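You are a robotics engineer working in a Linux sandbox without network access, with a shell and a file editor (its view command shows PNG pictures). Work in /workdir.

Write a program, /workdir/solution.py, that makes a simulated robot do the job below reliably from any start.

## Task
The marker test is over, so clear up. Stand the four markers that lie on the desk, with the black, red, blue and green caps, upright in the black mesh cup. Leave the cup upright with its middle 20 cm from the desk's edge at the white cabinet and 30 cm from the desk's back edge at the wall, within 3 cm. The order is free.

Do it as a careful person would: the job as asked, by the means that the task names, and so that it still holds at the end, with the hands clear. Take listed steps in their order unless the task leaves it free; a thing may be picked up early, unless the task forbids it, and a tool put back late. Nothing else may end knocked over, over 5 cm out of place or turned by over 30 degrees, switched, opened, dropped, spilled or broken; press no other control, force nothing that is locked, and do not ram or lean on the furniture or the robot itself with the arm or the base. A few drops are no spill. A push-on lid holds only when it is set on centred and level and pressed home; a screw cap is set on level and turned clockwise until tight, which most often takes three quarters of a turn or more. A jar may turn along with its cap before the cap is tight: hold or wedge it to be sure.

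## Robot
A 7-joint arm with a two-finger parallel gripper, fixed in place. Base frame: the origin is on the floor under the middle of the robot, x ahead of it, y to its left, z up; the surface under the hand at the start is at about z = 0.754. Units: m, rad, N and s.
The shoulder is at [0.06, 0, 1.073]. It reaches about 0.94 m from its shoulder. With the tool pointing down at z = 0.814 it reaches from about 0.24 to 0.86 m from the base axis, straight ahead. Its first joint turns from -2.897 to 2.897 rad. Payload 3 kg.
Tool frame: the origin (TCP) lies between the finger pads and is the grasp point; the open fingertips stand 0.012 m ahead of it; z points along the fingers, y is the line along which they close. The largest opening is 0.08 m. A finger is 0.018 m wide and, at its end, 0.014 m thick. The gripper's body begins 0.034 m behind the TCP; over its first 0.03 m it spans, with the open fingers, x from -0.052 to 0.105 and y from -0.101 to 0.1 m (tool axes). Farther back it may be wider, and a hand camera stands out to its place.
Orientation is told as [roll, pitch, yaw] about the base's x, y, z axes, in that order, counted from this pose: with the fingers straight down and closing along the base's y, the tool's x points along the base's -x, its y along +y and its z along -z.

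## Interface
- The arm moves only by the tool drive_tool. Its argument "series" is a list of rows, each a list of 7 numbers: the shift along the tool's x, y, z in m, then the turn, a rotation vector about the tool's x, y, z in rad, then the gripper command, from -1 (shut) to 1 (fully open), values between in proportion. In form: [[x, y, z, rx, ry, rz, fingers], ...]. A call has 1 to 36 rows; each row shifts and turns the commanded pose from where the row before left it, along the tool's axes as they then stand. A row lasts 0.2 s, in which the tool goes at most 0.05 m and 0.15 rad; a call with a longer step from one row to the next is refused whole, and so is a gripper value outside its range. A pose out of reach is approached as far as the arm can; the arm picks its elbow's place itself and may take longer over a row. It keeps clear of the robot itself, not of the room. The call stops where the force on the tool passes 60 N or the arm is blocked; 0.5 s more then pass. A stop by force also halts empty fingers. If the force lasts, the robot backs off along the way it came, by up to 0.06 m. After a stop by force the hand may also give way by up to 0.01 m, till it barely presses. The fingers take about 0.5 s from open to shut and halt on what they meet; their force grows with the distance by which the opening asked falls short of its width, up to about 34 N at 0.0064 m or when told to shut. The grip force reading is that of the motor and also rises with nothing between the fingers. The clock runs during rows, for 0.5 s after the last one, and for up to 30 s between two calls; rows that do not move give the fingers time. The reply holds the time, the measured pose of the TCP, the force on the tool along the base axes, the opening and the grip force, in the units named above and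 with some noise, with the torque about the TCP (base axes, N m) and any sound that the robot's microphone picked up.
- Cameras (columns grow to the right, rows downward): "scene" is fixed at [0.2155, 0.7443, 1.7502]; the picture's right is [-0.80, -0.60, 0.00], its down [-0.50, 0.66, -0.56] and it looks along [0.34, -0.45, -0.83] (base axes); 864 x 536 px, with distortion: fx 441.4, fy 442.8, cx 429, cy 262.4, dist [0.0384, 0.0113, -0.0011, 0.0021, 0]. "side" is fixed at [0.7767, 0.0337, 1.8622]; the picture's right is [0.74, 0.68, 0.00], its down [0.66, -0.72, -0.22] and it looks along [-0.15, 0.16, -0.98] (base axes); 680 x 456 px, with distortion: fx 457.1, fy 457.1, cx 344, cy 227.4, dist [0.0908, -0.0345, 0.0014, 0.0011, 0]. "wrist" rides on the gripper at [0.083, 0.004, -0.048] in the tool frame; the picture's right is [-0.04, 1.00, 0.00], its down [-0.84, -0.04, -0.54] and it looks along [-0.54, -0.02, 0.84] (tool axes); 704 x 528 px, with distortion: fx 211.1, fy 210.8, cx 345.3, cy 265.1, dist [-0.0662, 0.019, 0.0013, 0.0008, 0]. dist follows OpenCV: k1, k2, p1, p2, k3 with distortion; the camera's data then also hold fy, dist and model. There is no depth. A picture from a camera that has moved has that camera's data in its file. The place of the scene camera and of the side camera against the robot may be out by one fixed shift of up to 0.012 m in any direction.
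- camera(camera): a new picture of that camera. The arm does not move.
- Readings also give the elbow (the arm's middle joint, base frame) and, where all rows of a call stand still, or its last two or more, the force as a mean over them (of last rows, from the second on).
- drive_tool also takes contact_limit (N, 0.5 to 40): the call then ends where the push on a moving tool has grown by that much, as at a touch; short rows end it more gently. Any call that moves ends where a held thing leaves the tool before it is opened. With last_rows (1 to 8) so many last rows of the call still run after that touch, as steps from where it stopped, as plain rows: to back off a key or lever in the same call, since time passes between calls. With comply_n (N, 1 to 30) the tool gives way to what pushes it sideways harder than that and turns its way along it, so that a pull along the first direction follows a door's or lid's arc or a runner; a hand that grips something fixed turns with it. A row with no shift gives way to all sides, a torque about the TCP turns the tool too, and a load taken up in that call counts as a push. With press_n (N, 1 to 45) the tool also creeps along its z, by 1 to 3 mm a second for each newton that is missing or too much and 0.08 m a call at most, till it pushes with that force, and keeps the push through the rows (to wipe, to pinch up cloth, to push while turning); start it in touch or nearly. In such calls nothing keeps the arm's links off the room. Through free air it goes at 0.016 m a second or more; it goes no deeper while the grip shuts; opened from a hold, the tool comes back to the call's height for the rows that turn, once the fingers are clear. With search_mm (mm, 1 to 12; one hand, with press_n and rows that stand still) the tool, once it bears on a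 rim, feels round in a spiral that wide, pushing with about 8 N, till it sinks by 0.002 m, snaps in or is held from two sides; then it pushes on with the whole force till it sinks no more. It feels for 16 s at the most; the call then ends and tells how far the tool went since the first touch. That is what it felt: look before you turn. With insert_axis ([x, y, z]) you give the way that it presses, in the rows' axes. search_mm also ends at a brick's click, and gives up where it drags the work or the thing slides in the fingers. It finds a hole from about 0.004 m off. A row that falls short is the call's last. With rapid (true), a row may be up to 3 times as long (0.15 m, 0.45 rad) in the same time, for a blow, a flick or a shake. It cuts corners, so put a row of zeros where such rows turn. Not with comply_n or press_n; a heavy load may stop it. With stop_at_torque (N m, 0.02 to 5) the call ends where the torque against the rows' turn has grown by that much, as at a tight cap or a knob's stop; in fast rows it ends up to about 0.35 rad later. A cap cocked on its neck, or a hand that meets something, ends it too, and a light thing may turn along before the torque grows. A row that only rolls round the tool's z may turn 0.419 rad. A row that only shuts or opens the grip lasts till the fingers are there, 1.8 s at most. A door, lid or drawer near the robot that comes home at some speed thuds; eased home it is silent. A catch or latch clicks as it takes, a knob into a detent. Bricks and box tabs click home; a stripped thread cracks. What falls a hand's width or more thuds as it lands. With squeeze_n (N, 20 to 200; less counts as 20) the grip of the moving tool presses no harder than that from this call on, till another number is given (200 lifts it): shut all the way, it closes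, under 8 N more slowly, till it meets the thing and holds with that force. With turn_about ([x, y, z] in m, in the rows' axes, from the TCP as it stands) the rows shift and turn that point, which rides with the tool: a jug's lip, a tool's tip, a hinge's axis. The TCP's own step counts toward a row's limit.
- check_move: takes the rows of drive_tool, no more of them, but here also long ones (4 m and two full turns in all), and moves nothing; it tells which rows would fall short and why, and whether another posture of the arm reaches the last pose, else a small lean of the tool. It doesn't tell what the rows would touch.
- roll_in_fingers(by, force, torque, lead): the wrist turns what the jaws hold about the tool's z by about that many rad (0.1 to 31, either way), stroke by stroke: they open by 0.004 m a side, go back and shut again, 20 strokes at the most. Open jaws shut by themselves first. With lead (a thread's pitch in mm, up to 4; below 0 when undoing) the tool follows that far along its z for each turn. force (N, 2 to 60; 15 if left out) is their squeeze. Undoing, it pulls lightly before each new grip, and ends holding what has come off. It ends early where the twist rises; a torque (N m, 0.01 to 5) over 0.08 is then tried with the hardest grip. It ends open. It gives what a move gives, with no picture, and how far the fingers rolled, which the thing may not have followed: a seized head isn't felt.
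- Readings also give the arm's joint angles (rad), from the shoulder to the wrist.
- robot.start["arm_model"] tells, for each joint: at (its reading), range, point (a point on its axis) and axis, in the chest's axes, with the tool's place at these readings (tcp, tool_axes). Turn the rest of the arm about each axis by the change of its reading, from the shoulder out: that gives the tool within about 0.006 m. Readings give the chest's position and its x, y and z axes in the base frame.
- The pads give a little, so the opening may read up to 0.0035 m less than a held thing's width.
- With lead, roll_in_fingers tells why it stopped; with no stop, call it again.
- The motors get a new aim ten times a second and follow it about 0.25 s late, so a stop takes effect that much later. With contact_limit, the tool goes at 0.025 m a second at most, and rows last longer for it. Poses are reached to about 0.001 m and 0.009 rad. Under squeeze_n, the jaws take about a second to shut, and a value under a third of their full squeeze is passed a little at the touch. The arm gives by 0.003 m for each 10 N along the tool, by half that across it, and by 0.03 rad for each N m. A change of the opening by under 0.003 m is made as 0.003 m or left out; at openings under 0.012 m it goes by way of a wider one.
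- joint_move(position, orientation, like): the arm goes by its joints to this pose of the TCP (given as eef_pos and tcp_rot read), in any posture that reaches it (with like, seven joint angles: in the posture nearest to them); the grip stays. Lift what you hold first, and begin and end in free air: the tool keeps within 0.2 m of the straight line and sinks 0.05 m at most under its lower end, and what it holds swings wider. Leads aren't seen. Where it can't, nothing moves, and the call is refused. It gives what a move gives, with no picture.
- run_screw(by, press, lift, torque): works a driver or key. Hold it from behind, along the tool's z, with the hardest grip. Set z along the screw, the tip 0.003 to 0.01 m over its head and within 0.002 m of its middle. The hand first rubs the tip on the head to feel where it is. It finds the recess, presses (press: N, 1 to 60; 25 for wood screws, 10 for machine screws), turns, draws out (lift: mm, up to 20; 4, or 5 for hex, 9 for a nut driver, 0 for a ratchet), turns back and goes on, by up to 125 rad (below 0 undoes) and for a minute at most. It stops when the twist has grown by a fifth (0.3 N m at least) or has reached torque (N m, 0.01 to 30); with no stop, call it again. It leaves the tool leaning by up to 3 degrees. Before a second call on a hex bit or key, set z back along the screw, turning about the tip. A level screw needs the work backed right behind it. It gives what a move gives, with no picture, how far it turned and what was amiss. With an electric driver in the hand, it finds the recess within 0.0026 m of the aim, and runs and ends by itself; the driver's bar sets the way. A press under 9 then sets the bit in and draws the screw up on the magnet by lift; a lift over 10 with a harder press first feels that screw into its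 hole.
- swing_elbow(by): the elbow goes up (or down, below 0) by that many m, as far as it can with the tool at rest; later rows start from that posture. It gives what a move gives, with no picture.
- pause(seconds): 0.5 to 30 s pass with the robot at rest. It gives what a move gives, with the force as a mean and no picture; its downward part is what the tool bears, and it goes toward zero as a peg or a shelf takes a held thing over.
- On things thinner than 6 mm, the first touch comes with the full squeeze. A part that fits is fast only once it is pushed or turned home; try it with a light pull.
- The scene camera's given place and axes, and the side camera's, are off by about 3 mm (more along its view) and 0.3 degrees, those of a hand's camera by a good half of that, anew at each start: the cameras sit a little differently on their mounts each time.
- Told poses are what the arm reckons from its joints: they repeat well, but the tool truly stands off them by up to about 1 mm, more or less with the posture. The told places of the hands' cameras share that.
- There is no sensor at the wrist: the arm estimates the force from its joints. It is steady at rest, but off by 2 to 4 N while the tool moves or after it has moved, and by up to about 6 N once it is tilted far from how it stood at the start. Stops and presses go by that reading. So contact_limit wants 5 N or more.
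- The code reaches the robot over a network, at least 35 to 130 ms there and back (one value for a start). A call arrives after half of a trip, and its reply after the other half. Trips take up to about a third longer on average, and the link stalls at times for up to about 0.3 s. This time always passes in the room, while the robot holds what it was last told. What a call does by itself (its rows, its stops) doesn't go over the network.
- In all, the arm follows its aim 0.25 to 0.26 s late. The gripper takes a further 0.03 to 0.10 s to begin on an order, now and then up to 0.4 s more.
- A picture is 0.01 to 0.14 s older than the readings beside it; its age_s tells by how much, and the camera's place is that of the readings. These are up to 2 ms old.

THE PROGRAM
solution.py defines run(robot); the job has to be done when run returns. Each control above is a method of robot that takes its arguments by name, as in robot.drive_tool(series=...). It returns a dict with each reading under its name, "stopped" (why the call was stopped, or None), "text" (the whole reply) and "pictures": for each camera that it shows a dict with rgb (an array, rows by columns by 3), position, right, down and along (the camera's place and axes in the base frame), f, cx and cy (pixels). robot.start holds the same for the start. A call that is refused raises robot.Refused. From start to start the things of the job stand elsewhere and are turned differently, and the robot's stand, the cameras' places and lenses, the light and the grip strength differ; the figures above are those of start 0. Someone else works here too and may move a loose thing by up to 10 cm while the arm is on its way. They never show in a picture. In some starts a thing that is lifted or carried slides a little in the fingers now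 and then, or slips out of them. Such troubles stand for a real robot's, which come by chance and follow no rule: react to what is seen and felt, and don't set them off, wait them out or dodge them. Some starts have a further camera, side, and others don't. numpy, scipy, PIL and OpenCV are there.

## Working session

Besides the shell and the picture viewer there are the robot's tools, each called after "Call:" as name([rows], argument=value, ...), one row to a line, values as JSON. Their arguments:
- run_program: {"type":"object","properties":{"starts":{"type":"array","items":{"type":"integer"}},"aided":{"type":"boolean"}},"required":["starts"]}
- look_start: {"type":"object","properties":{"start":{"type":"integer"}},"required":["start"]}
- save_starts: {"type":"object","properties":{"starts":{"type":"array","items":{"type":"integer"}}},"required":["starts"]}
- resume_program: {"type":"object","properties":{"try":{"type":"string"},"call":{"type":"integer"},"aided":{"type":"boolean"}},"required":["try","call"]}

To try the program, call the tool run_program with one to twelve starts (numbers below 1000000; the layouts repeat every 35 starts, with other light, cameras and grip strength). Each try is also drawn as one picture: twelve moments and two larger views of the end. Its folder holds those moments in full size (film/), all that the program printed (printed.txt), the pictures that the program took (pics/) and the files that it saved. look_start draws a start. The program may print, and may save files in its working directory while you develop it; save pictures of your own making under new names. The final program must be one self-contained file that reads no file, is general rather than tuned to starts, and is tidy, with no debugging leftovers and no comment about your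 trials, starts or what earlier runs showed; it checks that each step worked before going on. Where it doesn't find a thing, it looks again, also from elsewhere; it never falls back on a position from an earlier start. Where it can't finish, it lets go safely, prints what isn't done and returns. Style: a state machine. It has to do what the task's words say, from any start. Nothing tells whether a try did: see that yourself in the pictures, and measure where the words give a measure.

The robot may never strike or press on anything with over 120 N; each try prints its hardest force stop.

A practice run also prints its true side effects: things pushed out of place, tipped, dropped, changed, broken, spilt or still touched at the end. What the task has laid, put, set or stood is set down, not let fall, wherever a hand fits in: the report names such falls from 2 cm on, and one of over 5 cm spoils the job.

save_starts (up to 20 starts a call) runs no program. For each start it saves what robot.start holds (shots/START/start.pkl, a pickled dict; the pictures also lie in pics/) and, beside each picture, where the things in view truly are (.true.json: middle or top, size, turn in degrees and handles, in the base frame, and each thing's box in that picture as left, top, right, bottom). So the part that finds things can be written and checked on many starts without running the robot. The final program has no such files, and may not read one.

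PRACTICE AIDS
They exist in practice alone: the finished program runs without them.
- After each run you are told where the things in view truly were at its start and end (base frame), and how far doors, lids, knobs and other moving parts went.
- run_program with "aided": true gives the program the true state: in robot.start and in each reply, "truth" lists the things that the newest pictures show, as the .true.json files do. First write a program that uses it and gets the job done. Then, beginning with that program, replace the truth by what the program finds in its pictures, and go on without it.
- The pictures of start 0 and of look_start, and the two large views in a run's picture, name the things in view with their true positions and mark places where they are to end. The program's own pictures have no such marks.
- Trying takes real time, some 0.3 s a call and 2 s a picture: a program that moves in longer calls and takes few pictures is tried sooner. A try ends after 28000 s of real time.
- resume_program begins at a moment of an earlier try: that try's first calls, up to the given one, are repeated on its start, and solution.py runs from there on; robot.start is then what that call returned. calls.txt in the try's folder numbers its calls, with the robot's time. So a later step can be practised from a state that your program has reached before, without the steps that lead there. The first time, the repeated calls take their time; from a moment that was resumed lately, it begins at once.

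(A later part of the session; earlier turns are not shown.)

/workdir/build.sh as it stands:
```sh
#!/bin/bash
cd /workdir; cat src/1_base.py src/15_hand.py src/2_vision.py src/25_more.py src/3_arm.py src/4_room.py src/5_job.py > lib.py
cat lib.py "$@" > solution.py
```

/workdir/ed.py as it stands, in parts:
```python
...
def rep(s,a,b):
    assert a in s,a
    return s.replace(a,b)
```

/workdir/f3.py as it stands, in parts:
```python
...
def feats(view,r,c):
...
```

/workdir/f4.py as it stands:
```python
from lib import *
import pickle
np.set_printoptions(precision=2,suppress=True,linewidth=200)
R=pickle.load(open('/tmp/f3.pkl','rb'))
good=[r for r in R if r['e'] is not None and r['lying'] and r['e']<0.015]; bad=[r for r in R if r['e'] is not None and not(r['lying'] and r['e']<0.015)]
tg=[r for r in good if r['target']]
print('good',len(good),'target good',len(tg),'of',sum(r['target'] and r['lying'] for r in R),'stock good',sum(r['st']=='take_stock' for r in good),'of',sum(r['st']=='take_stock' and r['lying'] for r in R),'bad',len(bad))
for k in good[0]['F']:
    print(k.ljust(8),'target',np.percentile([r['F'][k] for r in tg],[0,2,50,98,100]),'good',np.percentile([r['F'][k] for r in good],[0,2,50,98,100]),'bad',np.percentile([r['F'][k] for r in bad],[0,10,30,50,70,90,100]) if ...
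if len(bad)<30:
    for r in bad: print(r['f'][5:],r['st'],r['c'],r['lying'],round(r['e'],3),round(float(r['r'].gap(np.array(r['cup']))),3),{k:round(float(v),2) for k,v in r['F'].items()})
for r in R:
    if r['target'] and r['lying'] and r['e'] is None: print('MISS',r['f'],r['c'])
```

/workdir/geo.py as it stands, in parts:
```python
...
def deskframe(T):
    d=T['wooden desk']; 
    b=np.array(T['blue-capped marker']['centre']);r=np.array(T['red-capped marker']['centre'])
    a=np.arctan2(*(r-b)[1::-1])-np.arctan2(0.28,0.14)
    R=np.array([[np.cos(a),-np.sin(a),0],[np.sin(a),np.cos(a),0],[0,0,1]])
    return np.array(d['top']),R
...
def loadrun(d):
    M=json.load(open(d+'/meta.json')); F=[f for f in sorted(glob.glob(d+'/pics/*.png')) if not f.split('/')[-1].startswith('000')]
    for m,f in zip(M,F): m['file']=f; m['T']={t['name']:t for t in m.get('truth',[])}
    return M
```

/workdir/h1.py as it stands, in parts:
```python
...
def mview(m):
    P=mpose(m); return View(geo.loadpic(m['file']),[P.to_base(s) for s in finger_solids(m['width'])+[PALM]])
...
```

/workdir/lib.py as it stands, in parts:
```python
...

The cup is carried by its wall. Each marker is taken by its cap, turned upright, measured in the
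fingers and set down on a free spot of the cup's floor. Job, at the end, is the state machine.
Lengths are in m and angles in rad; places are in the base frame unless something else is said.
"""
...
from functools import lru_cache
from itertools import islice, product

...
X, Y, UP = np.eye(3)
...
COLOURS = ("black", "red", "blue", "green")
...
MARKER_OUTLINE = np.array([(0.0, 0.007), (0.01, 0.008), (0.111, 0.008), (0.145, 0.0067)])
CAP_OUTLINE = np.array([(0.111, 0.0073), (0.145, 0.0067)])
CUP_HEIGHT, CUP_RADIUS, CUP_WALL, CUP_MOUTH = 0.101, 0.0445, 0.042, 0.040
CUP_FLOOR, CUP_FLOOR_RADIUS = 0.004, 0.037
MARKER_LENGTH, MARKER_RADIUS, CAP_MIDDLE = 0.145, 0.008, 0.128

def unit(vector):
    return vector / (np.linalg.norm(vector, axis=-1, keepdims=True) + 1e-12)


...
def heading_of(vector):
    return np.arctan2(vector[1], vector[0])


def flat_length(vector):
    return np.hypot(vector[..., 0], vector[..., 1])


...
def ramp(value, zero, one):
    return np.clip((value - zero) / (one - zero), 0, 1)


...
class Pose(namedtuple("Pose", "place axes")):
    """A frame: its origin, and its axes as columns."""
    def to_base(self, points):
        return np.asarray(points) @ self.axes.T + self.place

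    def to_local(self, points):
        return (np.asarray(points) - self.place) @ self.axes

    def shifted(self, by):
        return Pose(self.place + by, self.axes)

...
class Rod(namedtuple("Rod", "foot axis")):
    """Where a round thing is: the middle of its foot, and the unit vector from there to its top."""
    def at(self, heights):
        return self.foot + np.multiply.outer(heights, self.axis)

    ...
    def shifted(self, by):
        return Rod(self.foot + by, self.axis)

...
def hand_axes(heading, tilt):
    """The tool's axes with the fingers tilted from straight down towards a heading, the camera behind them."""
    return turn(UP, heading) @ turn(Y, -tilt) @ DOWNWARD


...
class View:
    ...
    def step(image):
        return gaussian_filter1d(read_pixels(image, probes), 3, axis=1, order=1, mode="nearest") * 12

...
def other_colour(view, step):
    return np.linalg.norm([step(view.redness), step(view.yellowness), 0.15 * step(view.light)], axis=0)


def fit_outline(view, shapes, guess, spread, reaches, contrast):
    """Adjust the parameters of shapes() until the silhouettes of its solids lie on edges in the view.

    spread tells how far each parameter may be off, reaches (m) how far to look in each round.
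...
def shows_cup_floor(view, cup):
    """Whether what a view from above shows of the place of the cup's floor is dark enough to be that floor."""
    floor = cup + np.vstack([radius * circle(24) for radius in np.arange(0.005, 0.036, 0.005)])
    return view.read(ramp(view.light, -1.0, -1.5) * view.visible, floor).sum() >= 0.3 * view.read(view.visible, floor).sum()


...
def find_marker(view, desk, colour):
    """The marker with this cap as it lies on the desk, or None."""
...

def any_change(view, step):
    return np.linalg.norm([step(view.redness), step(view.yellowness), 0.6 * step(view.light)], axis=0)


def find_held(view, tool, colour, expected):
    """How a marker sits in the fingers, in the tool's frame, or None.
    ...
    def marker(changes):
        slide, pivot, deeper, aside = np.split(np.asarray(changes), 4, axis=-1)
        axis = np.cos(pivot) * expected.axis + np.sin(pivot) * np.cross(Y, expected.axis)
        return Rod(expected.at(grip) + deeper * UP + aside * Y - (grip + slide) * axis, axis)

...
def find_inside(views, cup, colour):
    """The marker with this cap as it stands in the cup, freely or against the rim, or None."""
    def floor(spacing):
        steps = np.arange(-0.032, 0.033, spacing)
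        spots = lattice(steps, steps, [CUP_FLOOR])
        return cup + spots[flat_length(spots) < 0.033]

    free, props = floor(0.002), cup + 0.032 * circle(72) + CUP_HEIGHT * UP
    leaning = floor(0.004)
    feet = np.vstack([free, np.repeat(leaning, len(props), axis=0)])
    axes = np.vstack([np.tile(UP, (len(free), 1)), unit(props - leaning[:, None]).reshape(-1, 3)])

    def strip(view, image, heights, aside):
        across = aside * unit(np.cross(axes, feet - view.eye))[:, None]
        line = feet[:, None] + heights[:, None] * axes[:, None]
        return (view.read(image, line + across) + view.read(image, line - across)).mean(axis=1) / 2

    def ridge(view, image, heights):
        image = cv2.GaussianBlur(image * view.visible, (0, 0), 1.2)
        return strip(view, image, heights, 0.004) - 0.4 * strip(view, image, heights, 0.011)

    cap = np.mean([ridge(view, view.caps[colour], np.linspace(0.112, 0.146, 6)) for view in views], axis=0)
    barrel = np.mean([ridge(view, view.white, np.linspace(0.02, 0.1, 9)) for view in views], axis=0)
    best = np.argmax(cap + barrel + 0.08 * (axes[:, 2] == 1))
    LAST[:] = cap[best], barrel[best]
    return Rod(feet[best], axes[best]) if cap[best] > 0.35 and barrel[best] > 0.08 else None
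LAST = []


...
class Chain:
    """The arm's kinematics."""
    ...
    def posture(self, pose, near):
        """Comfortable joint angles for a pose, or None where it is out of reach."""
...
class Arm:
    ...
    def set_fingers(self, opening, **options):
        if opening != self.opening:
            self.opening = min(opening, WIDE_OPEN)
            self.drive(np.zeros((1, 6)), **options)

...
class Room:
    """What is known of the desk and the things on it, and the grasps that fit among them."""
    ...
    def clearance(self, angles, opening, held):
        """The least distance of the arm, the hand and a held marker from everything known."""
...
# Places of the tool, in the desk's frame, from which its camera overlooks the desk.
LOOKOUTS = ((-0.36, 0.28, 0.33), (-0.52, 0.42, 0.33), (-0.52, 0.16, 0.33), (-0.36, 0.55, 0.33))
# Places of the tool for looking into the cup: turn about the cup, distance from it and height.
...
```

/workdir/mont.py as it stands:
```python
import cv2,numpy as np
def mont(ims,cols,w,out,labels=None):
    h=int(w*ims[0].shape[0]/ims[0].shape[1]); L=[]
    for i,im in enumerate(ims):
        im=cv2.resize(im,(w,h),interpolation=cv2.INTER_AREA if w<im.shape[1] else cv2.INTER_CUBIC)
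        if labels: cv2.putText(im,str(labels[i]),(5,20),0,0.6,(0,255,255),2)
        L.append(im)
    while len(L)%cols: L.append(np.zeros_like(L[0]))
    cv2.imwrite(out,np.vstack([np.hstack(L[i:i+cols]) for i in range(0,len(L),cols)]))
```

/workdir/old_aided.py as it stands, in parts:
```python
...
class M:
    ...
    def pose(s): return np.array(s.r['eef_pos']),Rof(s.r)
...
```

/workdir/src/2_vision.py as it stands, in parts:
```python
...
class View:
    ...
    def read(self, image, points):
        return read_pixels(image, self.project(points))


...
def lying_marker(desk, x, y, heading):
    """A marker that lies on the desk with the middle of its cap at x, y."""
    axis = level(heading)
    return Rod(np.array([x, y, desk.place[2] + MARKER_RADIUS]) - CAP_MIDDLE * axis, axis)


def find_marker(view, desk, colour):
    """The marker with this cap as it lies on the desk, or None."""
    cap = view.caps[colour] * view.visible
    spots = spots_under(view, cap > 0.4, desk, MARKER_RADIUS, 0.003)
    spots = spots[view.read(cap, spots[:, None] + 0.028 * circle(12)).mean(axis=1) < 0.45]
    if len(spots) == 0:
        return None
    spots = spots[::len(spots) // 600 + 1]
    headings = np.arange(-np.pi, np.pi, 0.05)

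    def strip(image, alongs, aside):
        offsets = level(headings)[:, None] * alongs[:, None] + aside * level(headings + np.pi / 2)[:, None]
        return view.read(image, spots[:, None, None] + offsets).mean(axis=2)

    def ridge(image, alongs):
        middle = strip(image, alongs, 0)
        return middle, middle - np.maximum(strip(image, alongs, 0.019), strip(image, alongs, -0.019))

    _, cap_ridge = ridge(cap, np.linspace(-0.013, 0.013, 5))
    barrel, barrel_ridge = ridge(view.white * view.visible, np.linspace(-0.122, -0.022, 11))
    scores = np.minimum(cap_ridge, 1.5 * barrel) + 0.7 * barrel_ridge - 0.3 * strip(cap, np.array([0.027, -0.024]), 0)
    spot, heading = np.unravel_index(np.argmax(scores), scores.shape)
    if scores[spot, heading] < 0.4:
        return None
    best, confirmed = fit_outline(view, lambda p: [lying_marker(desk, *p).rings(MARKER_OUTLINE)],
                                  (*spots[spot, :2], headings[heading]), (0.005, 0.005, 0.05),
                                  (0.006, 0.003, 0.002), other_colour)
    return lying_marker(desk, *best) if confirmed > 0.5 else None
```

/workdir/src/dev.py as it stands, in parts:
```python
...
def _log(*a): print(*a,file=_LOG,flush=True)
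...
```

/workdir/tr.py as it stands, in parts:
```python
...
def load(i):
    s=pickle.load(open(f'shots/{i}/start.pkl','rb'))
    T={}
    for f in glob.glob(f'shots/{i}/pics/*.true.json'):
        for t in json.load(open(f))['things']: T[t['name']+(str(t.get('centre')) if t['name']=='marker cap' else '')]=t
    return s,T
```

```bash
cd /workdir && cat ed.py && python - <<'E'
import re
s=open('src/2_vision.py').read()
s=s.replace('''    return lying_marker(desk, *best) if confirmed > 0.5 else None
''','''    marker = lying_marker(desk, *best)
    return marker if confirmed > 0.5 and shows_marker(view, marker, colour) else None


def shows_marker(view, marker, colour):
    """Whether a view shows all of a lying marker here: its cap, its white barrel and wood beside them."""
    def share(image, start, end, aside=0.0):
        points = marker.at(np.linspace(start, end, 20)) + aside * np.cross(UP, marker.axis)
        return view.read(image * view.visible, points).mean()

    return min(share(view.caps[colour], 0.116, 0.14), share(view.white, 0.006, 0.105),
               max(share(view.wood, 0, MARKER_LENGTH, aside) for aside in (-0.02, 0.02)) + 0.2) > 0.8
''')
open('src/2_vision.py','w').write(s)
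E
./build.sh src/dev.py; export OMP_NUM_THREADS=1 OPENBLAS_NUM_THREADS=1; python f3.py 006 007 008 010; python f4.py
```

```text
def swap(s,a,b,new,ind="    "):
    i=s.index(ind+"def "+a+"("); j=s.index(ind+"def "+b+"(")
    return s[:i]+new+"\n"+s[j:]
def rep(s,a,b):
    assert a in s,a
    return s.replace(a,b)
good 314 target good 179 of 181 stock good 29 of 153 bad 10
cap      target [0.96 0.99 1.   1.   1.  ] good [0.77 0.82 1.   1.   1.  ] bad [0.86 0.93 0.99 1.   1.   1.   1.  ]
other    target [0.   0.   0.   0.   0.01] good [0.   0.   0.   0.   0.09] bad [0.   0.   0.   0.   0.   0.01 0.07]
capvis   target [0.7 1.  1.  1.  1. ] good [0.6 0.7 1.  1.  1. ] bad [0.65 0.96 1.   1.   1.   1.   1.  ]
white    target [0.91 0.92 0.99 1.   1.  ] good [0.8  0.82 0.98 1.   1.  ] bad [0.8  0.82 0.85 0.9  0.93 0.95 0.99]
barvis   target [1. 1. 1. 1. 1.] good [0.99 1.   1.   1.   1.  ] bad [1. 1. 1. 1. 1. 1. 1.]
woodbar  target [0.   0.   0.   0.02 0.02] good [0.   0.   0.   0.11 0.18] bad [0.   0.   0.   0.   0.   0.01 0.1 ]
flmin    target [0.99 1.   1.   1.   1.  ] good [0.02 0.98 1.   1.   1.  ] bad [0.   0.   0.48 0.74 0.85 0.9  0.91]
flmax    target [0.99 1.   1.   1.   1.  ] good [0.99 1.   1.   1.   1.  ] bad [0.86 0.89 0.97 0.99 1.   1.   1.  ]
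steep    target [0.42 0.43 0.7  0.82 0.99] good [0.26 0.33 0.58 0.97 0.99] bad [0.2  0.26 0.27 0.27 0.33 0.92 0.92]
006_start1/pics/164_wrist.png take_marker black False 0.175 0.078 {'cap': 1.0, 'other': 0.0, 'capvis': 1.0, 'white': 0.8, 'barvis': 1.0, 'woodbar': 0.0, 'flmin': 0.64, 'flmax': 0.98, 'steep': 0.27}
007_start13/pics/172_wrist.png take_marker black True 0.413 0.059 {'cap': 1.0, 'other': 0.0, 'capvis': 1.0, 'white': 0.94, 'barvis': 1.0, 'woodbar': 0.0, 'flmin': 0.91, 'flmax': 1.0, 'steep': 0.28}
007_start23/pics/179_wrist.png take_marker black False 0.177 0.078 {'cap': 1.0, 'other': 0.0, 'capvis': 1.0, 'white': 0.95, 'barvis': 1.0, 'woodbar': 0.0, 'flmin': 0.84, 'flmax': 0.86, 'steep': 0.27}
007_start32/pics/169_wrist.png take_marker black False 0.183 0.085 {'cap': 0.94, 'other': 0.0, 'capvis': 1.0, 'white': 0.82, 'barvis': 1.0, 'woodbar': 0.0, 'flmin': 0.86, 'flmax': 0.95, 'steep': 0.27}
007_start5/pics/166_wrist.png take_marker black False 0.194 0.095 {'cap': 0.98, 'other': 0.0, 'capvis': 1.0, 'white': 0.9, 'barvis': 1.0, 'woodbar': 0.0, 'flmin': 0.9, 'flmax': 1.0, 'steep': 0.26}
007_start5/pics/199_wrist.png final_check black False 0.496 0.464 {'cap': 1.0, 'other': 0.0, 'capvis': 1.0, 'white': 0.83, 'barvis': 1.0, 'woodbar': 0.1, 'flmin': 0.0, 'flmax': 1.0, 'steep': 0.92}
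008_start11/pics/084_wrist.png take_marker black True 0.352 0.008 {'cap': 1.0, 'other': 0.0, 'capvis': 1.0, 'white': 0.9, 'barvis': 1.0, 'woodbar': 0.0, 'flmin': 0.65, 'flmax': 0.98, 'steep': 0.2}
008_start11/pics/154_wrist.png take_marker black False 0.147 0.048 {'cap': 1.0, 'other': 0.0, 'capvis': 1.0, 'white': 0.85, 'barvis': 1.0, 'woodbar': 0.0, 'flmin': 0.83, 'flmax': 1.0, 'steep': 0.29}
008_start9/pics/192_wrist.png final_check black False 0.505 0.468 {'cap': 1.0, 'other': 0.0, 'capvis': 0.65, 'white': 0.99, 'barvis': 1.0, 'woodbar': 0.0, 'flmin': 0.0, 'flmax': 1.0, 'steep': 0.92}
010_start32/pics/218_wrist.png take_marker blue False 0.208 0.127 {'cap': 0.86, 'other': 0.07, 'capvis': 1.0, 'white': 0.93, 'barvis': 1.0, 'woodbar': 0.0, 'flmin': 0.12, 'flmax': 0.89, 'steep': 0.42}
MISS runs/010_start18/pics/043_wrist.png blue
MISS runs/010_start18/pics/121_wrist.png black
```

```bash
cd /workdir && cat > f5.py <<'E'
from f3 import *
import mont
np.set_printoptions(precision=2,suppress=True,linewidth=200)
lib.shows_marker=lambda *a:True
ims=[]
for d in sorted(glob.glob('runs/00[678]*')+glob.glob('runs/010*')):
    M=geo.loadrun(d); T={}
    for m in M:
        T.update(m['T'])
        if m['tag'].startswith('take_stock'): break
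    desk=Pose(np.array(m['desk'][0]),np.array(m['desk'][1])); v=mview(m); o=[]
    for c in COLOURS:
        r=find_marker(v,desk,c); p=desk.to_local(T[c+'-capped marker']['centre'])[:2]
        if r is None: o.append(f'{c} None'); continue
        F=feats(v,r,c); o.append(f"{c[:3]} {p} cap{F['cap']:.2f}/{F['capvis']:.1f} w{F['white']:.2f}")
    print(d[5:],*o,sep=' | '); ims.append(cv2.imread(m['file']))
mont.mont(ims[::4],3,520,'v/a.png')
E
python f5.py
```

```text
006_start1 | bla [-0.5   0.47] cap0.25/1.0 w1.00 | red [-0.4   0.55] cap0.92/1.0 w0.74 | blu [-0.54  0.27] cap0.90/0.7 w1.00 | gre [-0.47  0.37] cap0.93/1.0 w1.00
006_start29 | bla [-0.5   0.47] cap0.45/1.0 w1.00 | red [-0.4   0.55] cap0.89/1.0 w0.79 | blu [-0.54  0.27] cap0.57/0.9 w1.00 | gre [-0.47  0.37] cap0.80/1.0 w1.00
006_start4 | bla [-0.5   0.47] cap0.55/0.7 w1.00 | red [-0.4   0.55] cap0.98/1.0 w0.83 | blu [-0.54  0.27] cap0.00/0.9 w0.65 | gre [-0.47  0.37] cap0.84/1.0 w1.00
007_start0 | bla [-0.51  0.47] cap0.12/1.0 w1.00 | red [-0.41  0.55] cap0.84/1.0 w0.78 | blu [-0.55  0.27] cap0.77/1.0 w1.00 | gre [-0.48  0.37] cap0.83/1.0 w1.00
007_start13 | bla [-0.51  0.47] cap0.23/0.7 w1.00 | red [-0.41  0.55] cap0.91/1.0 w0.65 | blu [-0.55  0.27] cap0.14/0.3 w0.97 | gre [-0.48  0.37] cap0.98/1.0 w1.00
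007_start18 | bla [-0.51  0.47] cap0.97/1.0 w0.83 | red [-0.41  0.55] cap0.82/1.0 w0.68 | blu [-0.55  0.27] cap0.00/0.4 w0.55 | gre [-0.48  0.37] cap0.60/0.6 w1.00
007_start20 | bla [-0.5   0.47] cap0.45/1.0 w1.00 | red [-0.4   0.55] cap0.85/1.0 w0.80 | blu [-0.54  0.27] cap0.77/0.6 w1.00 | gre [-0.47  0.37] cap0.76/1.0 w1.00
007_start23 | bla [-0.5   0.47] cap0.10/1.0 w1.00 | red [-0.4   0.55] cap0.90/1.0 w0.80 | blu [-0.54  0.27] cap0.99/1.0 w1.00 | gre [-0.47  0.37] cap0.77/1.0 w1.00
007_start3 | bla [-0.5   0.47] cap0.27/1.0 w1.00 | red [-0.4   0.55] cap0.80/1.0 w0.82 | blu [-0.54  0.27] cap0.37/1.0 w1.00 | gre [-0.47  0.37] cap0.49/1.0 w1.00
007_start32 | bla [-0.51  0.47] cap0.22/1.0 w1.00 | red [-0.41  0.55] cap0.83/1.0 w0.70 | blu [-0.55  0.27] cap0.55/1.0 w1.00 | gre [-0.48  0.37] cap0.80/1.0 w1.00
007_start5 | bla [-0.51  0.47] cap0.03/1.0 w1.00 | red [-0.41  0.55] cap0.84/1.0 w0.69 | blu [-0.55  0.27] cap0.83/0.5 w1.00 | gre [-0.48  0.37] cap0.94/1.0 w1.00
007_start6 | bla [-0.5   0.47] cap0.21/1.0 w1.00 | red [-0.4   0.55] cap0.94/1.0 w0.77 | blu [-0.54  0.27] cap0.00/1.0 w0.56 | gre [-0.47  0.37] cap0.93/1.0 w1.00
007_start8 | bla [-0.5   0.47] cap0.47/0.8 w1.00 | red [-0.4   0.55] cap0.93/1.0 w0.71 | blu [-0.54  0.27] cap0.00/0.9 w0.65 | gre [-0.47  0.37] cap1.00/1.0 w1.00
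008_start10 | bla [-0.5   0.47] cap0.49/1.0 w1.00 | red [-0.4   0.55] cap0.90/1.0 w0.77 | blu [-0.54  0.27] cap0.55/0.8 w1.00 | gre [-0.47  0.37] cap0.80/1.0 w1.00
008_start11 | bla [-0.5   0.47] cap0.05/1.0 w1.00 | red [-0.4   0.55] cap0.91/1.0 w0.88 | blu [-0.54  0.27] cap0.85/0.5 w1.00 | gre [-0.47  0.37] cap0.86/1.0 w1.00
008_start13 | bla [-0.51  0.47] cap0.26/0.7 w1.00 | red [-0.41  0.55] cap0.92/1.0 w0.65 | blu [-0.55  0.27] cap0.33/0.3 w0.97 | gre [-0.48  0.37] cap1.00/1.0 w1.00
008_start3 | bla [-0.5   0.47] cap0.27/1.0 w1.00 | red [-0.4   0.55] cap0.79/1.0 w0.84 | blu [-0.54  0.27] cap0.36/1.0 w1.00 | gre [-0.47  0.37] cap0.57/1.0 w1.00
008_start7 | bla [-0.5   0.47] cap0.28/1.0 w1.00 | red [-0.4   0.55] cap0.77/1.0 w0.70 | blu [-0.54  0.27] cap0.53/1.0 w1.00 | gre [-0.47  0.37] cap0.70/1.0 w1.00
008_start9 | bla [-0.5   0.47] cap0.20/1.0 w1.00 | red [-0.4   0.55] cap0.96/1.0 w0.78 | blu [-0.54  0.27] cap0.72/0.5 w1.00 | gre [-0.47  0.37] cap0.92/1.0 w1.00
010_start12 | bla [-0.51  0.47] cap0.33/1.0 w1.00 | red [-0.41  0.55] cap0.90/1.0 w0.79 | blu [-0.54  0.27] cap0.80/0.8 w1.00 | gre [-0.47  0.37] cap0.90/1.0 w1.00
010_start14 | bla [-0.5   0.47] cap0.26/1.0 w1.00 | red [-0.4   0.55] cap0.96/1.0 w0.91 | blu [-0.54  0.27] cap0.97/1.0 w1.00 | gre [-0.47  0.37] cap0.88/1.0 w1.00
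010_start18 | bla [-0.51  0.47] cap0.00/0.9 w0.55 | red [-0.41  0.55] cap0.83/1.0 w0.68 | blu [-0.55  0.27] cap0.00/0.4 w0.51 | gre [-0.48  0.37] cap0.67/0.6 w1.00
010_start32 | bla [-0.51  0.47] cap0.24/1.0 w1.00 | red [-0.41  0.55] cap0.84/1.0 w0.71 | blu [-0.55  0.27] cap0.45/1.0 w1.00 | gre [-0.48  0.37] cap0.78/1.0 w1.00
```

View /workdir/v/a.png

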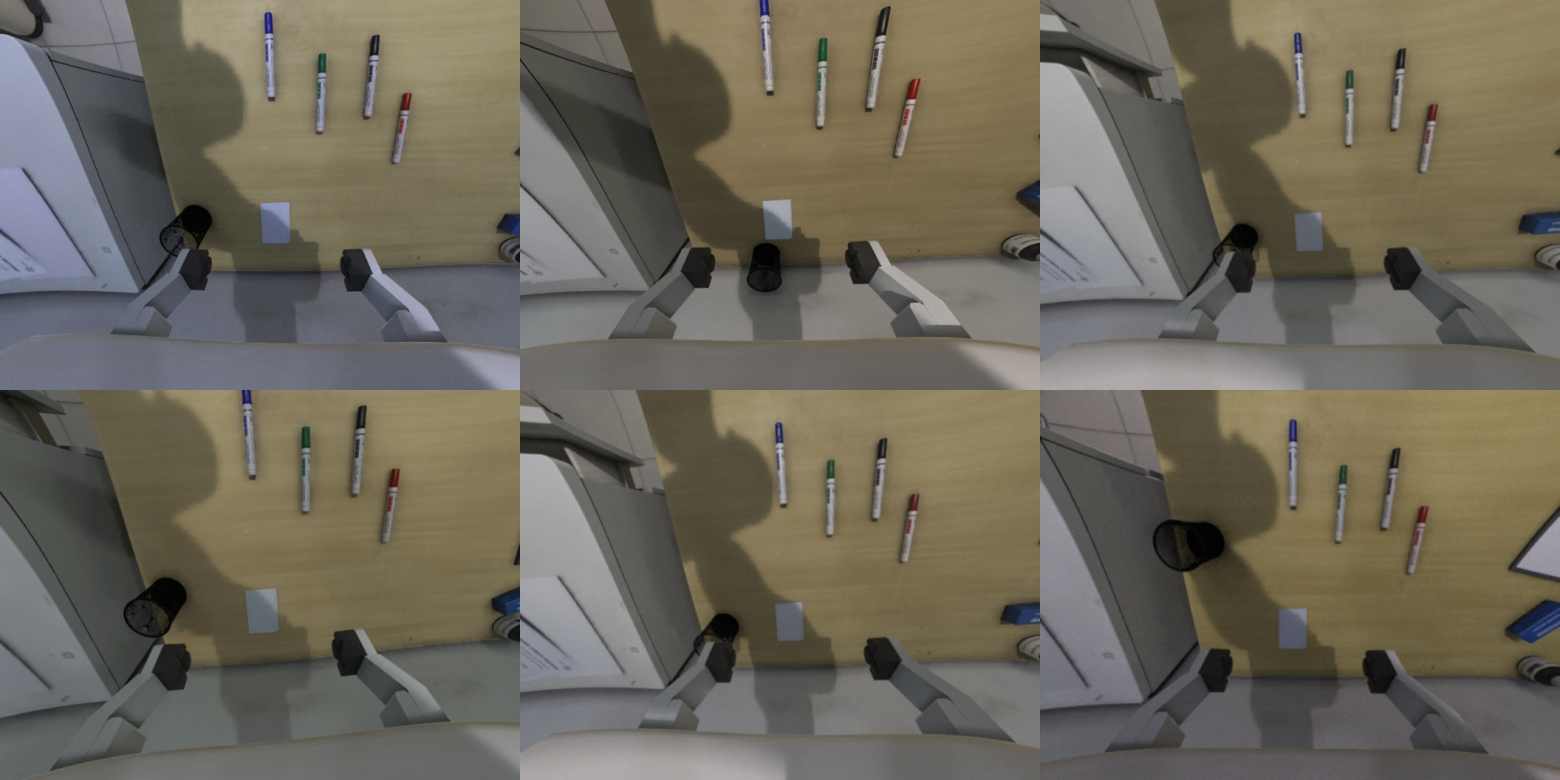

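```bash
cd /workdir && python - <<'E'
from ed import *
s=open('src/2_vision.py').read()
i=s.index('def shows_marker(')
s=s[:i]+'''def shows_marker(view, marker, colour):
    """Whether a view shows all of a lying marker here: its cap, its white barrel and wood beside them."""
    def share(image, start, end, aside=0.0):
        across = np.outer(aside + np.array([-0.005, 0, 0.005]), np.cross(UP, marker.axis))
        points = marker.at(np.linspace(start, end, 20))[:, None] + across
        return view.read(image * view.visible, points).max(axis=1).mean()

    return (unit(view.eye - marker.at(MARKER_LENGTH / 2))[2] > 0.33
            and share(view.caps[colour], 0.116, 0.14) > 0.7 and share(view.white, 0.006, 0.105) > 0.8
            and sum(share(view.wood, 0, MARKER_LENGTH, aside) for aside in (-0.02, 0.02)) > 1.1)
'''
open('src/2_vision.py','w').write(s)
E
./build.sh src/dev.py; export OMP_NUM_THREADS=1 OPENBLAS_NUM_THREADS=1; python f3.py 006 007 008 010; python f4.py; python - <<'E'
from lib import *
import pickle
R=pickle.load(open('/tmp/f3.pkl','rb'))
print([(r['f'][5:-10],r['c']) for r in R if r['st']=='take_stock' and r['lying'] and r['e'] is None])
E
```

```text
good 467 target good 179 of 181 stock good 120 of 153 bad 3
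cap      target [0.96 0.99 1.   1.   1.  ] good [0.05 0.24 1.   1.   1.  ] bad [0.61 0.66 0.76 0.86 0.92 0.97 1.  ]
other    target [0.   0.   0.   0.   0.01] good [0.   0.   0.   0.01 0.09] bad [0.   0.   0.   0.   0.03 0.06 0.07]
capvis   target [0.7 1.  1.  1.  1. ] good [0.4 0.6 1.  1.  1. ] bad [1. 1. 1. 1. 1. 1. 1.]
white    target [0.91 0.92 0.99 1.   1.  ] good [0.59 0.65 0.97 1.   1.  ] bad [0.8  0.81 0.82 0.84 0.88 0.91 0.93]
barvis   target [1. 1. 1. 1. 1.] good [0.99 1.   1.   1.   1.  ] bad [1. 1. 1. 1. 1. 1. 1.]
woodbar  target [0.   0.   0.   0.02 0.02] good [0.   0.   0.   0.23 0.29] bad [0. 0. 0. 0. 0. 0. 0.]
flmin    target [0.99 1.   1.   1.   1.  ] good [0.87 1.   1.   1.   1.  ] bad [0.12 0.14 0.17 0.2  0.31 0.42 0.47]
flmax    target [0.99 1.   1.   1.   1.  ] good [0.99 1.   1.   1.   1.  ] bad [0.86 0.86 0.88 0.89 0.9  0.91 0.92]
steep    target [0.42 0.43 0.7  0.82 0.99] good [0.33 0.39 0.72 0.97 0.99] bad [0.35 0.36 0.39 0.42 0.51 0.6  0.64]
007_start5/pics/026_wrist.png take_cup black True 0.353 0.065 {'cap': 0.61, 'other': 0.0, 'capvis': 1.0, 'white': 0.84, 'barvis': 1.0, 'woodbar': 0.0, 'flmin': 0.2, 'flmax': 0.92, 'steep': 0.64}
010_start32/pics/218_wrist.png take_marker black False 0.275 0.221 {'cap': 1.0, 'other': 0.0, 'capvis': 1.0, 'white': 0.8, 'barvis': 1.0, 'woodbar': 0.0, 'flmin': 0.47, 'flmax': 0.86, 'steep': 0.35}
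010_start32/pics/218_wrist.png take_marker blue False 0.208 0.127 {'cap': 0.86, 'other': 0.07, 'capvis': 1.0, 'white': 0.93, 'barvis': 1.0, 'woodbar': 0.0, 'flmin': 0.12, 'flmax': 0.89, 'steep': 0.42}
MISS runs/010_start18/pics/043_wrist.png blue
MISS runs/010_start18/pics/121_wrist.png black
[('006_start4/pics/017', 'blue'), ('007_start13/pics/019', 'blue'), ('007_start18/pics/017', 'black'), ('007_start18/pics/017', 'blue'), ('007_start18/pics/025', 'black'), ('007_start18/pics/025', 'blue'), ('007_start18/pics/033', 'black'), ('007_start18/pics/033', 'blue'), ('007_start18/pics/041', 'black'), ('007_start18/pics/041', 'blue'), ('007_start18/pics/049', 'black'), ('007_start18/pics/049', 'blue'), ('007_start18/pics/057', 'black'), ('007_start18/pics/057', 'blue'), ('007_start18/pics/065', 'black'), ('007_start18/pics/065', 'blue'), ('007_start18/pics/073', 'black'), ('007_start18/pics/073', 'blue'), ('007_start18/pics/081', 'black'), ('007_start18/pics/081', 'blue'), ('007_start18/pics/089', 'black'), ('007_start18/pics/089', 'blue'), ('007_start23/pics/019', 'black'), ('007_start5/pics/020', 'black'), ('007_start5/pics/020', 'blue'), ('007_start6/pics/019', 'blue'), ('007_start8/pics/020', 'blue'), ('008_start11/pics/019', 'blue'), ('008_start13/pics/019', 'blue'), ('008_start9/pics/019', 'blue'), ('010_start18/pics/017', 'black'), ('010_start18/pics/017', 'blue'), ('010_start18/pics/125', 'black')]
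```

```bash
cd /workdir && cat > f6.py <<'E'
from h1 import *
import lib, pickle
from multiprocessing import Pool
np.set_printoptions(precision=2,suppress=True,linewidth=200)
def do(d):
    out=[]; M=geo.loadrun(d); T={}; G=[]
    for m in M:
        T.update(m['T'])
        if '010_start32' in d and m['n']>200: break
        if not m['tag'].startswith('inspect_cup'): G=[]; continue
        G.append(m)
        if len(G)==3:
            V=[mview(g) for g in G]; G=[]
            cupn=[k for k in T if 'cup' in k][0]; cup=np.r_[T[cupn]['centre'][:2],m['desk'][0][2]]
            for c in COLOURS:
                t=T[c+'-capped marker']; r=find_inside(V,cup,c)
                out.append((d[5:],m['n'],c,t['tilt']<60,*lib.LAST))
    return out
if __name__=='__main__':
    D=sorted(sum([glob.glob('runs/'+a+'*') for a in sys.argv[1:]],[]))
    with Pool(2) as p: R=sum(p.map(do,D),[])
    pickle.dump(R,open('/tmp/f6.pkl','wb'))
    for c in COLOURS:
        for ins in (True,False):
            A=np.array([r[4:] for r in R if r[2]==c and r[3]==ins])
            if len(A): print(c,ins,len(A),'cap',np.percentile(A[:,0],[0,10,50,90,100]),'barrel',np.percentile(A[:,1],[0,10,50,90,100]))
    for r in R:
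        if (not r[3] and r[4]>0.25) or (r[3] and (r[4]<0.55 or r[5]<0.2)): print(r[:4],np.array(r[4:]))
E
export OMP_NUM_THREADS=1 OPENBLAS_NUM_THREADS=1; python f6.py 007 008 010
```

```text
black True 35 cap [0.63 0.67 0.79 0.87 0.89] barrel [0.21 0.28 0.37 0.5  0.6 ]
black False 39 cap [-0.15 -0.13 -0.04  0.29  0.58] barrel [0.25 0.4  0.66 0.74 0.8 ]
red True 19 cap [0.71 0.87 0.97 0.98 0.99] barrel [0.07 0.15 0.26 0.42 0.51]
red False 55 cap [-0. -0.  0.  0.  0.] barrel [0.44 0.56 0.68 0.77 0.82]
blue True 61 cap [0.24 0.66 0.9  0.98 0.98] barrel [0.24 0.38 0.58 0.71 0.78]
blue False 13 cap [-0. -0.  0.  0.  0.] barrel [0.67 0.68 0.73 0.78 0.8 ]
green True 69 cap [0.59 0.73 0.86 0.97 0.99] barrel [0.23 0.34 0.54 0.74 0.8 ]
green False 5 cap [-0. -0. -0.  0.  0.] barrel [0.49 0.53 0.66 0.79 0.82]
('007_start13', 170, 'red', True) [0.97 0.16]
('007_start6', 99, 'black', False) [0.26 0.39]
('007_start8', 100, 'black', False) [0.26 0.34]
('007_start8', 163, 'red', True) [0.98 0.18]
('008_start7', 177, 'red', True) [0.97 0.17]
('010_start12', 64, 'black', False) [0.39 0.39]
('010_start12', 133, 'blue', True) [0.46 0.55]
('010_start12', 162, 'blue', True) [0.4  0.46]
('010_start14', 64, 'black', False) [0.4  0.25]
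('010_start14', 95, 'black', False) [0.58 0.4 ]
('010_start18', 95, 'black', False) [0.28 0.67]
('010_start18', 111, 'black', False) [0.29 0.68]
('010_start18', 143, 'blue', True) [0.24 0.48]
('010_start18', 201, 'blue', True) [0.38 0.45]
('010_start32', 96, 'black', False) [0.26 0.67]
('010_start32', 161, 'red', True) [0.71 0.07]
('010_start32', 179, 'red', True) [0.71 0.09]
```

```bash
cd /workdir && for d in runs/008* runs/010*; do echo $d $(grep -E "^STATE|TROUBLE" $d/log.txt | awk '{printf "%s ", ($1=="STATE")?substr($2,1,3) substr($2,index($2,"_")+1,1):"TROUBLE"}' | cut -c1-330); done; python h1.py 008 010; cat t3.py
```

```text
runs/008_start10 surs mead taks choc takc carc choc takm brim stam insc choc takm brim stam insc choc takm brim stam insc choc takm brim stam insc choc finc
runs/008_start11 surs mead taks choc takc carc choc takm brim stam insc choc takm brim stam insc choc takm brim stam insc choc takm brim stam insc choc finc
runs/008_start13 surs mead taks choc takc carc choc takm brim stam insc choc takm brim stam insc choc takm brim stam insc choc takm brim stam insc choc finc
runs/008_start3 surs mead taks choc takc takc carc choc takm brim stam insc choc takm brim stam insc choc takm brim stam insc choc takm brim stam insc choc finc
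runs/008_start7 surs mead taks choc takc takc takc carc choc takm brim stam insc choc takm brim stam insc choc takm brim stam insc choc takm brim stam brim stam insc choc finc
runs/008_start9 surs mead taks choc takc carc choc takm brim stam insc choc takm brim stam insc choc takm brim stam insc choc takm brim stam insc choc finc
runs/010_start12 surs mead taks choc takc carc choc takm brim lowm relm insc choc takm brim lowm relm insc choc takm brim lowm relm insc choc takm brim lowm relm insc choc finc
runs/010_start14 surs mead taks choc takc carc choc takm brim lowm relm insc choc takm brim lowm relm insc choc takm brim lowm relm insc choc takm brim lowm relm insc choc finc
runs/010_start18 surs mead taks choc takc carc choc takm takm brim lowm relm insc choc takm brim lowm relm insc choc takm taks insc choc takm brim lowm relm insc choc takm brim lowm brim lowm brim lowm relm insc choc finc
runs/010_start32 surs mead taks choc takc carc choc takm brim lowm relm insc choc takm brim lowm relm insc choc takm brim lowm relm insc choc takm brim lowm relm insc choc taks insc choc takm takm taks insc choc takm taks insc choc takm takm taks insc choc takm taks insc choc takm takm taks insc choc takm taks insc choc givu
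008_start10 | gre:-28,16 | blu:-28,16 | bla:-26,15 | red:-29,16
008_start11 | gre:-29,16 | blu:-29,17 | bla:-27,17 | red:-29,18
008_start13 | gre:-29,16 | blu:-29,1,16 > -29,0,17 > -29,1,18 | bla:-26,18 | red:-29,19
008_start3 | gre:-32,16 | blu:-32,16 | bla:-30,16 | red:-31,18
008_start7 | gre:-34,17 | blu:-34,18 | bla:-31,17 | red:-34,-0,17 > -31,-0,19 > -32,0,19 > -32,-0,19 > -32,-0,19
008_start9 | gre:-33,17 | blu:-34,16 | bla:-31,17 | red:-34,17
010_start12 | blu:-33,16 | gre:-33,17 | bla:-30,15 | red:-35,17
010_start14 | blu:-33,18 | gre:-33,17 | bla:-31,16 | red:-33,17
010_start18 | blu:-33,17 | gre:-32,16 | bla:-31,19 | red:-32,16
010_start32 | blu:-30,15 | gre:-29,15 | bla:-27,14 | red:-30,15
import time
exec(''.join(open('src/'+f).read() for f in ['1_base.py','15_hand.py','2_vision.py','3_arm.py']))
from tr import load; import geo
np.set_printoptions(precision=2,suppress=True,linewidth=200)
def tdesk(T):
    o,R=geo.deskframe(T); return Pose(o+R@[.29,-.42,0],R)
if __name__=='__main__':
  t0=time.time()
  for i in range(35):
    s,T=load(i); D=tdesk(T); C=Chain(s); h=heading_of(D.axes[:,0]); out=[]
    for c in COLOURS:
        p=np.array(T[c+'-capped marker']['centre'])+D.axes[:,0]*(0.069-0.125)
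        P=Pose(p,hand_axes(h,0.26)).backed(0.0065)
        q=C.posture(P.shifted(0.045*UP),C.rest)
        if q is None: out.append(c+' None'); continue
        q2,ok=C.solve(P,q)
        if not ok or abs(q2-q).max()>0.5 or abs(q2[2])>0.4: out.append(f'{c} {ok} {q[[2,4,5,6]]}>{q2[[2,4,5,6]]}')
    if out: print(i,*out)
  print(time.time()-t0)
```

```bash
cd /workdir && python - <<'E'
from ed import *
def edit(f,*pairs):
    s=open('src/'+f).read()
    for a,b in pairs: s=rep(s,a,b)
    open('src/'+f,'w').write(s)
edit('1_base.py',
 ('''The cup is carried by its wall. Each marker is taken by its cap, turned upright, measured in the
fingers and set down on a free spot of the cup's floor. Job, at the end, is the state machine.
''','''The cup is carried by its wall. Each marker is taken just below its cap, turned upright, measured
in the fingers and stood on a free spot of the cup's floor. Job, at the end, is the state machine.
'''),
 ('import islice, product','import product'),
 ('CAP_OUTLINE = np.array([(0.111, 0.0073), (0.145, 0.0067)])\n',''),
 ('''CUP_HEIGHT, CUP_RADIUS, CUP_WALL, CUP_MOUTH = 0.101, 0.0445, 0.042, 0.040
CUP_FLOOR, CUP_FLOOR_RADIUS = 0.004, 0.037
''','''CUP_HEIGHT, CUP_RADIUS, CUP_WALL, CUP_FLOOR = 0.101, 0.0445, 0.042, 0.004
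'''))
edit('25_more.py',
 ('''    LAST[:] = cap[best], barrel[best]
    return Rod(feet[best], axes[best]) if cap[best] > 0.35 and barrel[best] > 0.08 else None
LAST = []
''','''    needed = 0.5 if colour == "black" else 0.15  # the cup's rim is black, too
    return Rod(feet[best], axes[best]) if cap[best] > needed else None
'''),
 ('''

def any_change(view, step):
    return np.linalg.norm([step(view.redness), step(view.yellowness), 0.6 * step(view.light)], axis=0)
''',''))
edit('2_vision.py',
 ('''0.15 * step(view.light)], axis=0)
''','''0.15 * step(view.light)], axis=0)


def any_change(view, step):
    return np.linalg.norm([step(view.redness), step(view.yellowness), 0.6 * step(view.light)], axis=0)
'''),
 ('''    return view.read(ramp(view.light, -1.0, -1.5) * view.visible, floor).sum() >= 0.3 * view.read(view.visible, floor).sum()
''','''    dark = ramp(view.light, -1.0, -1.5) * view.visible
    return view.read(dark, floor).sum() >= 0.3 * view.read(view.visible, floor).sum()
'''))
edit('5_job.py',('LOOKOUTS = ((-0.36, 0.28, 0.33), (-0.52, 0.42, 0.33), (-0.52, 0.16, 0.33), (-0.36, 0.55, 0.33))','LOOKOUTS = ((-0.39, 0.28, 0.33), (-0.55, 0.42, 0.33), (-0.55, 0.16, 0.33), (-0.36, 0.55, 0.33), (-0.28, 0.1, 0.33))'))
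E
./build.sh src/dev.py; grep -n "CAP_OUTLINE\|CUP_MOUTH\|CUP_FLOOR_RADIUS\|islice" lib.py; python -m pyflakes lib.py 2>&1 | head; awk 'length>118' lib.py
cat > t4.py <<'E'
from lib import *
from tr import load; import geo
for i in range(35):
    s,T=load(i); o,R=geo.deskframe(T); D=Pose(o+R@[.29,-.42,0],R); C=Chain(s); room=Room(C); room.desk=D; out=[]
    for L in LOOKOUTS:
        place=D.to_base(L); place[:2]*=min(1,0.72/flat_length(place))
        q=C.posture(Pose(place,hand_axes(heading_of(D.axes[:,0]),-0.2)),C.rest)
        out.append(f'{flat_length(place):.2f}:'+('None' if q is None else f'{room.clearance(q,0.08,None):.2f}'))
    print(i,D.to_local(np.zeros(3))[:2].round(2),*out)
E
python t4.py
```

```text
python3.13: No module named pyflakes
                                  changes[np.argmax(scores)], (0.002, 0.02, 0.001, 0.002), (0.0012, 0.001), any_change)
0 [-1.03  0.07] 0.67:0.26 0.59:0.32 0.49:0.20 0.72:0.32 0.72:0.20
1 [-0.98  0.11] 0.61:0.26 0.53:0.32 0.43:0.20 0.72:0.30 0.70:0.20
2 [-1.01  0.14] 0.63:0.26 0.53:0.32 0.46:0.20 0.72:0.31 0.72:0.20
3 [-1.03  0.13] 0.66:0.26 0.56:0.32 0.48:0.20 0.72:0.32 0.72:0.20
4 [-1.02  0.1 ] 0.66:0.26 0.57:0.32 0.47:0.20 0.72:0.32 0.72:0.20
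5 [-1.01  0.06] 0.66:0.26 0.58:0.32 0.47:0.20 0.72:0.32 0.72:0.20
6 [-1.    0.11] 0.63:0.26 0.54:0.32 0.45:0.20 0.72:0.31 0.72:0.20
7 [-0.96  0.08] 0.60:0.26 0.53:0.32 0.42:0.20 0.72:0.30 0.68:0.20
8 [-1.02  0.09] 0.66:0.26 0.58:0.32 0.48:0.20 0.72:0.32 0.72:0.20
9 [-1.02  0.07] 0.67:0.26 0.59:0.32 0.48:0.20 0.72:0.32 0.72:0.20
10 [-1.02  0.11] 0.66:0.26 0.57:0.32 0.48:0.20 0.72:0.32 0.72:0.20
11 [-0.97  0.11] 0.61:0.26 0.52:0.32 0.42:0.20 0.72:0.30 0.69:0.20
12 [-1.02  0.14] 0.65:0.26 0.55:0.32 0.47:0.20 0.72:0.32 0.72:0.20
13 [-0.95  0.1 ] 0.59:0.26 0.52:0.32 0.41:0.20 0.72:0.29 0.67:0.20
14 [-1.    0.12] 0.63:0.26 0.54:0.32 0.45:0.20 0.72:0.31 0.72:0.20
15 [-1.03  0.12] 0.66:0.26 0.57:0.32 0.48:0.20 0.72:0.32 0.72:0.20
16 [-1.04  0.08] 0.68:0.26 0.60:0.32 0.49:0.20 0.72:0.32 0.72:0.20
17 [-0.99  0.12] 0.62:0.26 0.54:0.32 0.45:0.20 0.72:0.31 0.71:0.20
18 [-1.05  0.05] 0.70:0.26 0.62:0.32 0.51:0.20 0.72:0.32 0.72:0.20
19 [-1.04  0.08] 0.68:0.26 0.60:0.32 0.50:0.20 0.72:0.32 0.72:0.20
20 [-0.85 -0.23] 0.69:0.26 0.72:0.30 0.50:0.20 0.72:0.30 0.66:0.19
21 [-0.97  0.13] 0.60:0.26 0.52:0.32 0.43:0.20 0.72:0.29 0.69:0.20
22 [-0.99  0.12] 0.62:0.26 0.53:0.32 0.44:0.20 0.72:0.30 0.71:0.20
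23 [-0.95  0.06] 0.61:0.26 0.54:0.32 0.42:0.20 0.72:0.31 0.68:0.20
24 [-0.98  0.11] 0.61:0.26 0.52:0.32 0.43:0.20 0.72:0.30 0.70:0.20
25 [-0.98  0.09] 0.62:0.26 0.54:0.32 0.44:0.20 0.72:0.31 0.70:0.20
26 [-1.    0.11] 0.63:0.26 0.55:0.32 0.45:0.20 0.72:0.32 0.72:0.20
27 [-0.99  0.06] 0.64:0.26 0.57:0.32 0.45:0.20 0.72:0.32 0.71:0.20
28 [-1.02  0.07] 0.66:0.26 0.58:0.32 0.48:0.20 0.72:0.32 0.72:0.20
29 [-1.02  0.14] 0.64:0.26 0.54:0.32 0.47:0.20 0.72:0.31 0.72:0.20
30 [-0.95  0.07] 0.60:0.26 0.53:0.32 0.41:0.20 0.72:0.30 0.67:0.20
31 [-1.04  0.06] 0.69:0.26 0.61:0.32 0.50:0.20 0.72:0.32 0.72:0.20
32 [-1.05  0.14] 0.67:0.26 0.57:0.32 0.50:0.20 0.72:0.30 0.72:0.20
33 [-0.98 -0.02] 0.66:0.26 0.61:0.32 0.46:0.20 0.72:0.32 0.71:0.20
34 [-0.97  0.07] 0.62:0.26 0.55:0.32 0.43:0.20 0.72:0.31 0.70:0.20
```

```bash
cd /workdir && cat > src/hook_drop.py <<'E'
def _hook(j):
    rng=np.random.default_rng(int(j.arm.pose.place[0]*1e4)+int(j.robot.start['pictures']['wrist']['f'])+1)
    todo={c:int(rng.integers(0,3)) for c in rng.permutation(COLOURS)[:3]}; cup=[True]
    def drop():
        _log('HOOK drop'); a=j.arm; a.set_fingers(0.03); a.set_fingers(0)
    mj=j.arm.move_joints
    def move(pose,angles):
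        if j.held is not None and j.colour in todo:
            todo[j.colour]-=1
            if todo[j.colour]<0: del todo[j.colour]; drop()
        return mj(pose,angles)
    j.arm.move_joints=move
    gl=j.arm.glide
    def glide(pose,step=0.02,**o):
        if j.cup_in_hand and cup and flat_length(pose.place-j.arm.aim.place)>0.03:
            cup.pop(); gl(j.arm.aim.shifted(0.5*(pose.place-j.arm.aim.place))); drop(); return False
        return gl(pose,step,**o)
    j.arm.glide=glide
E
./build.sh src/dev.py src/hook_drop.py
```

```text
(no output)
```

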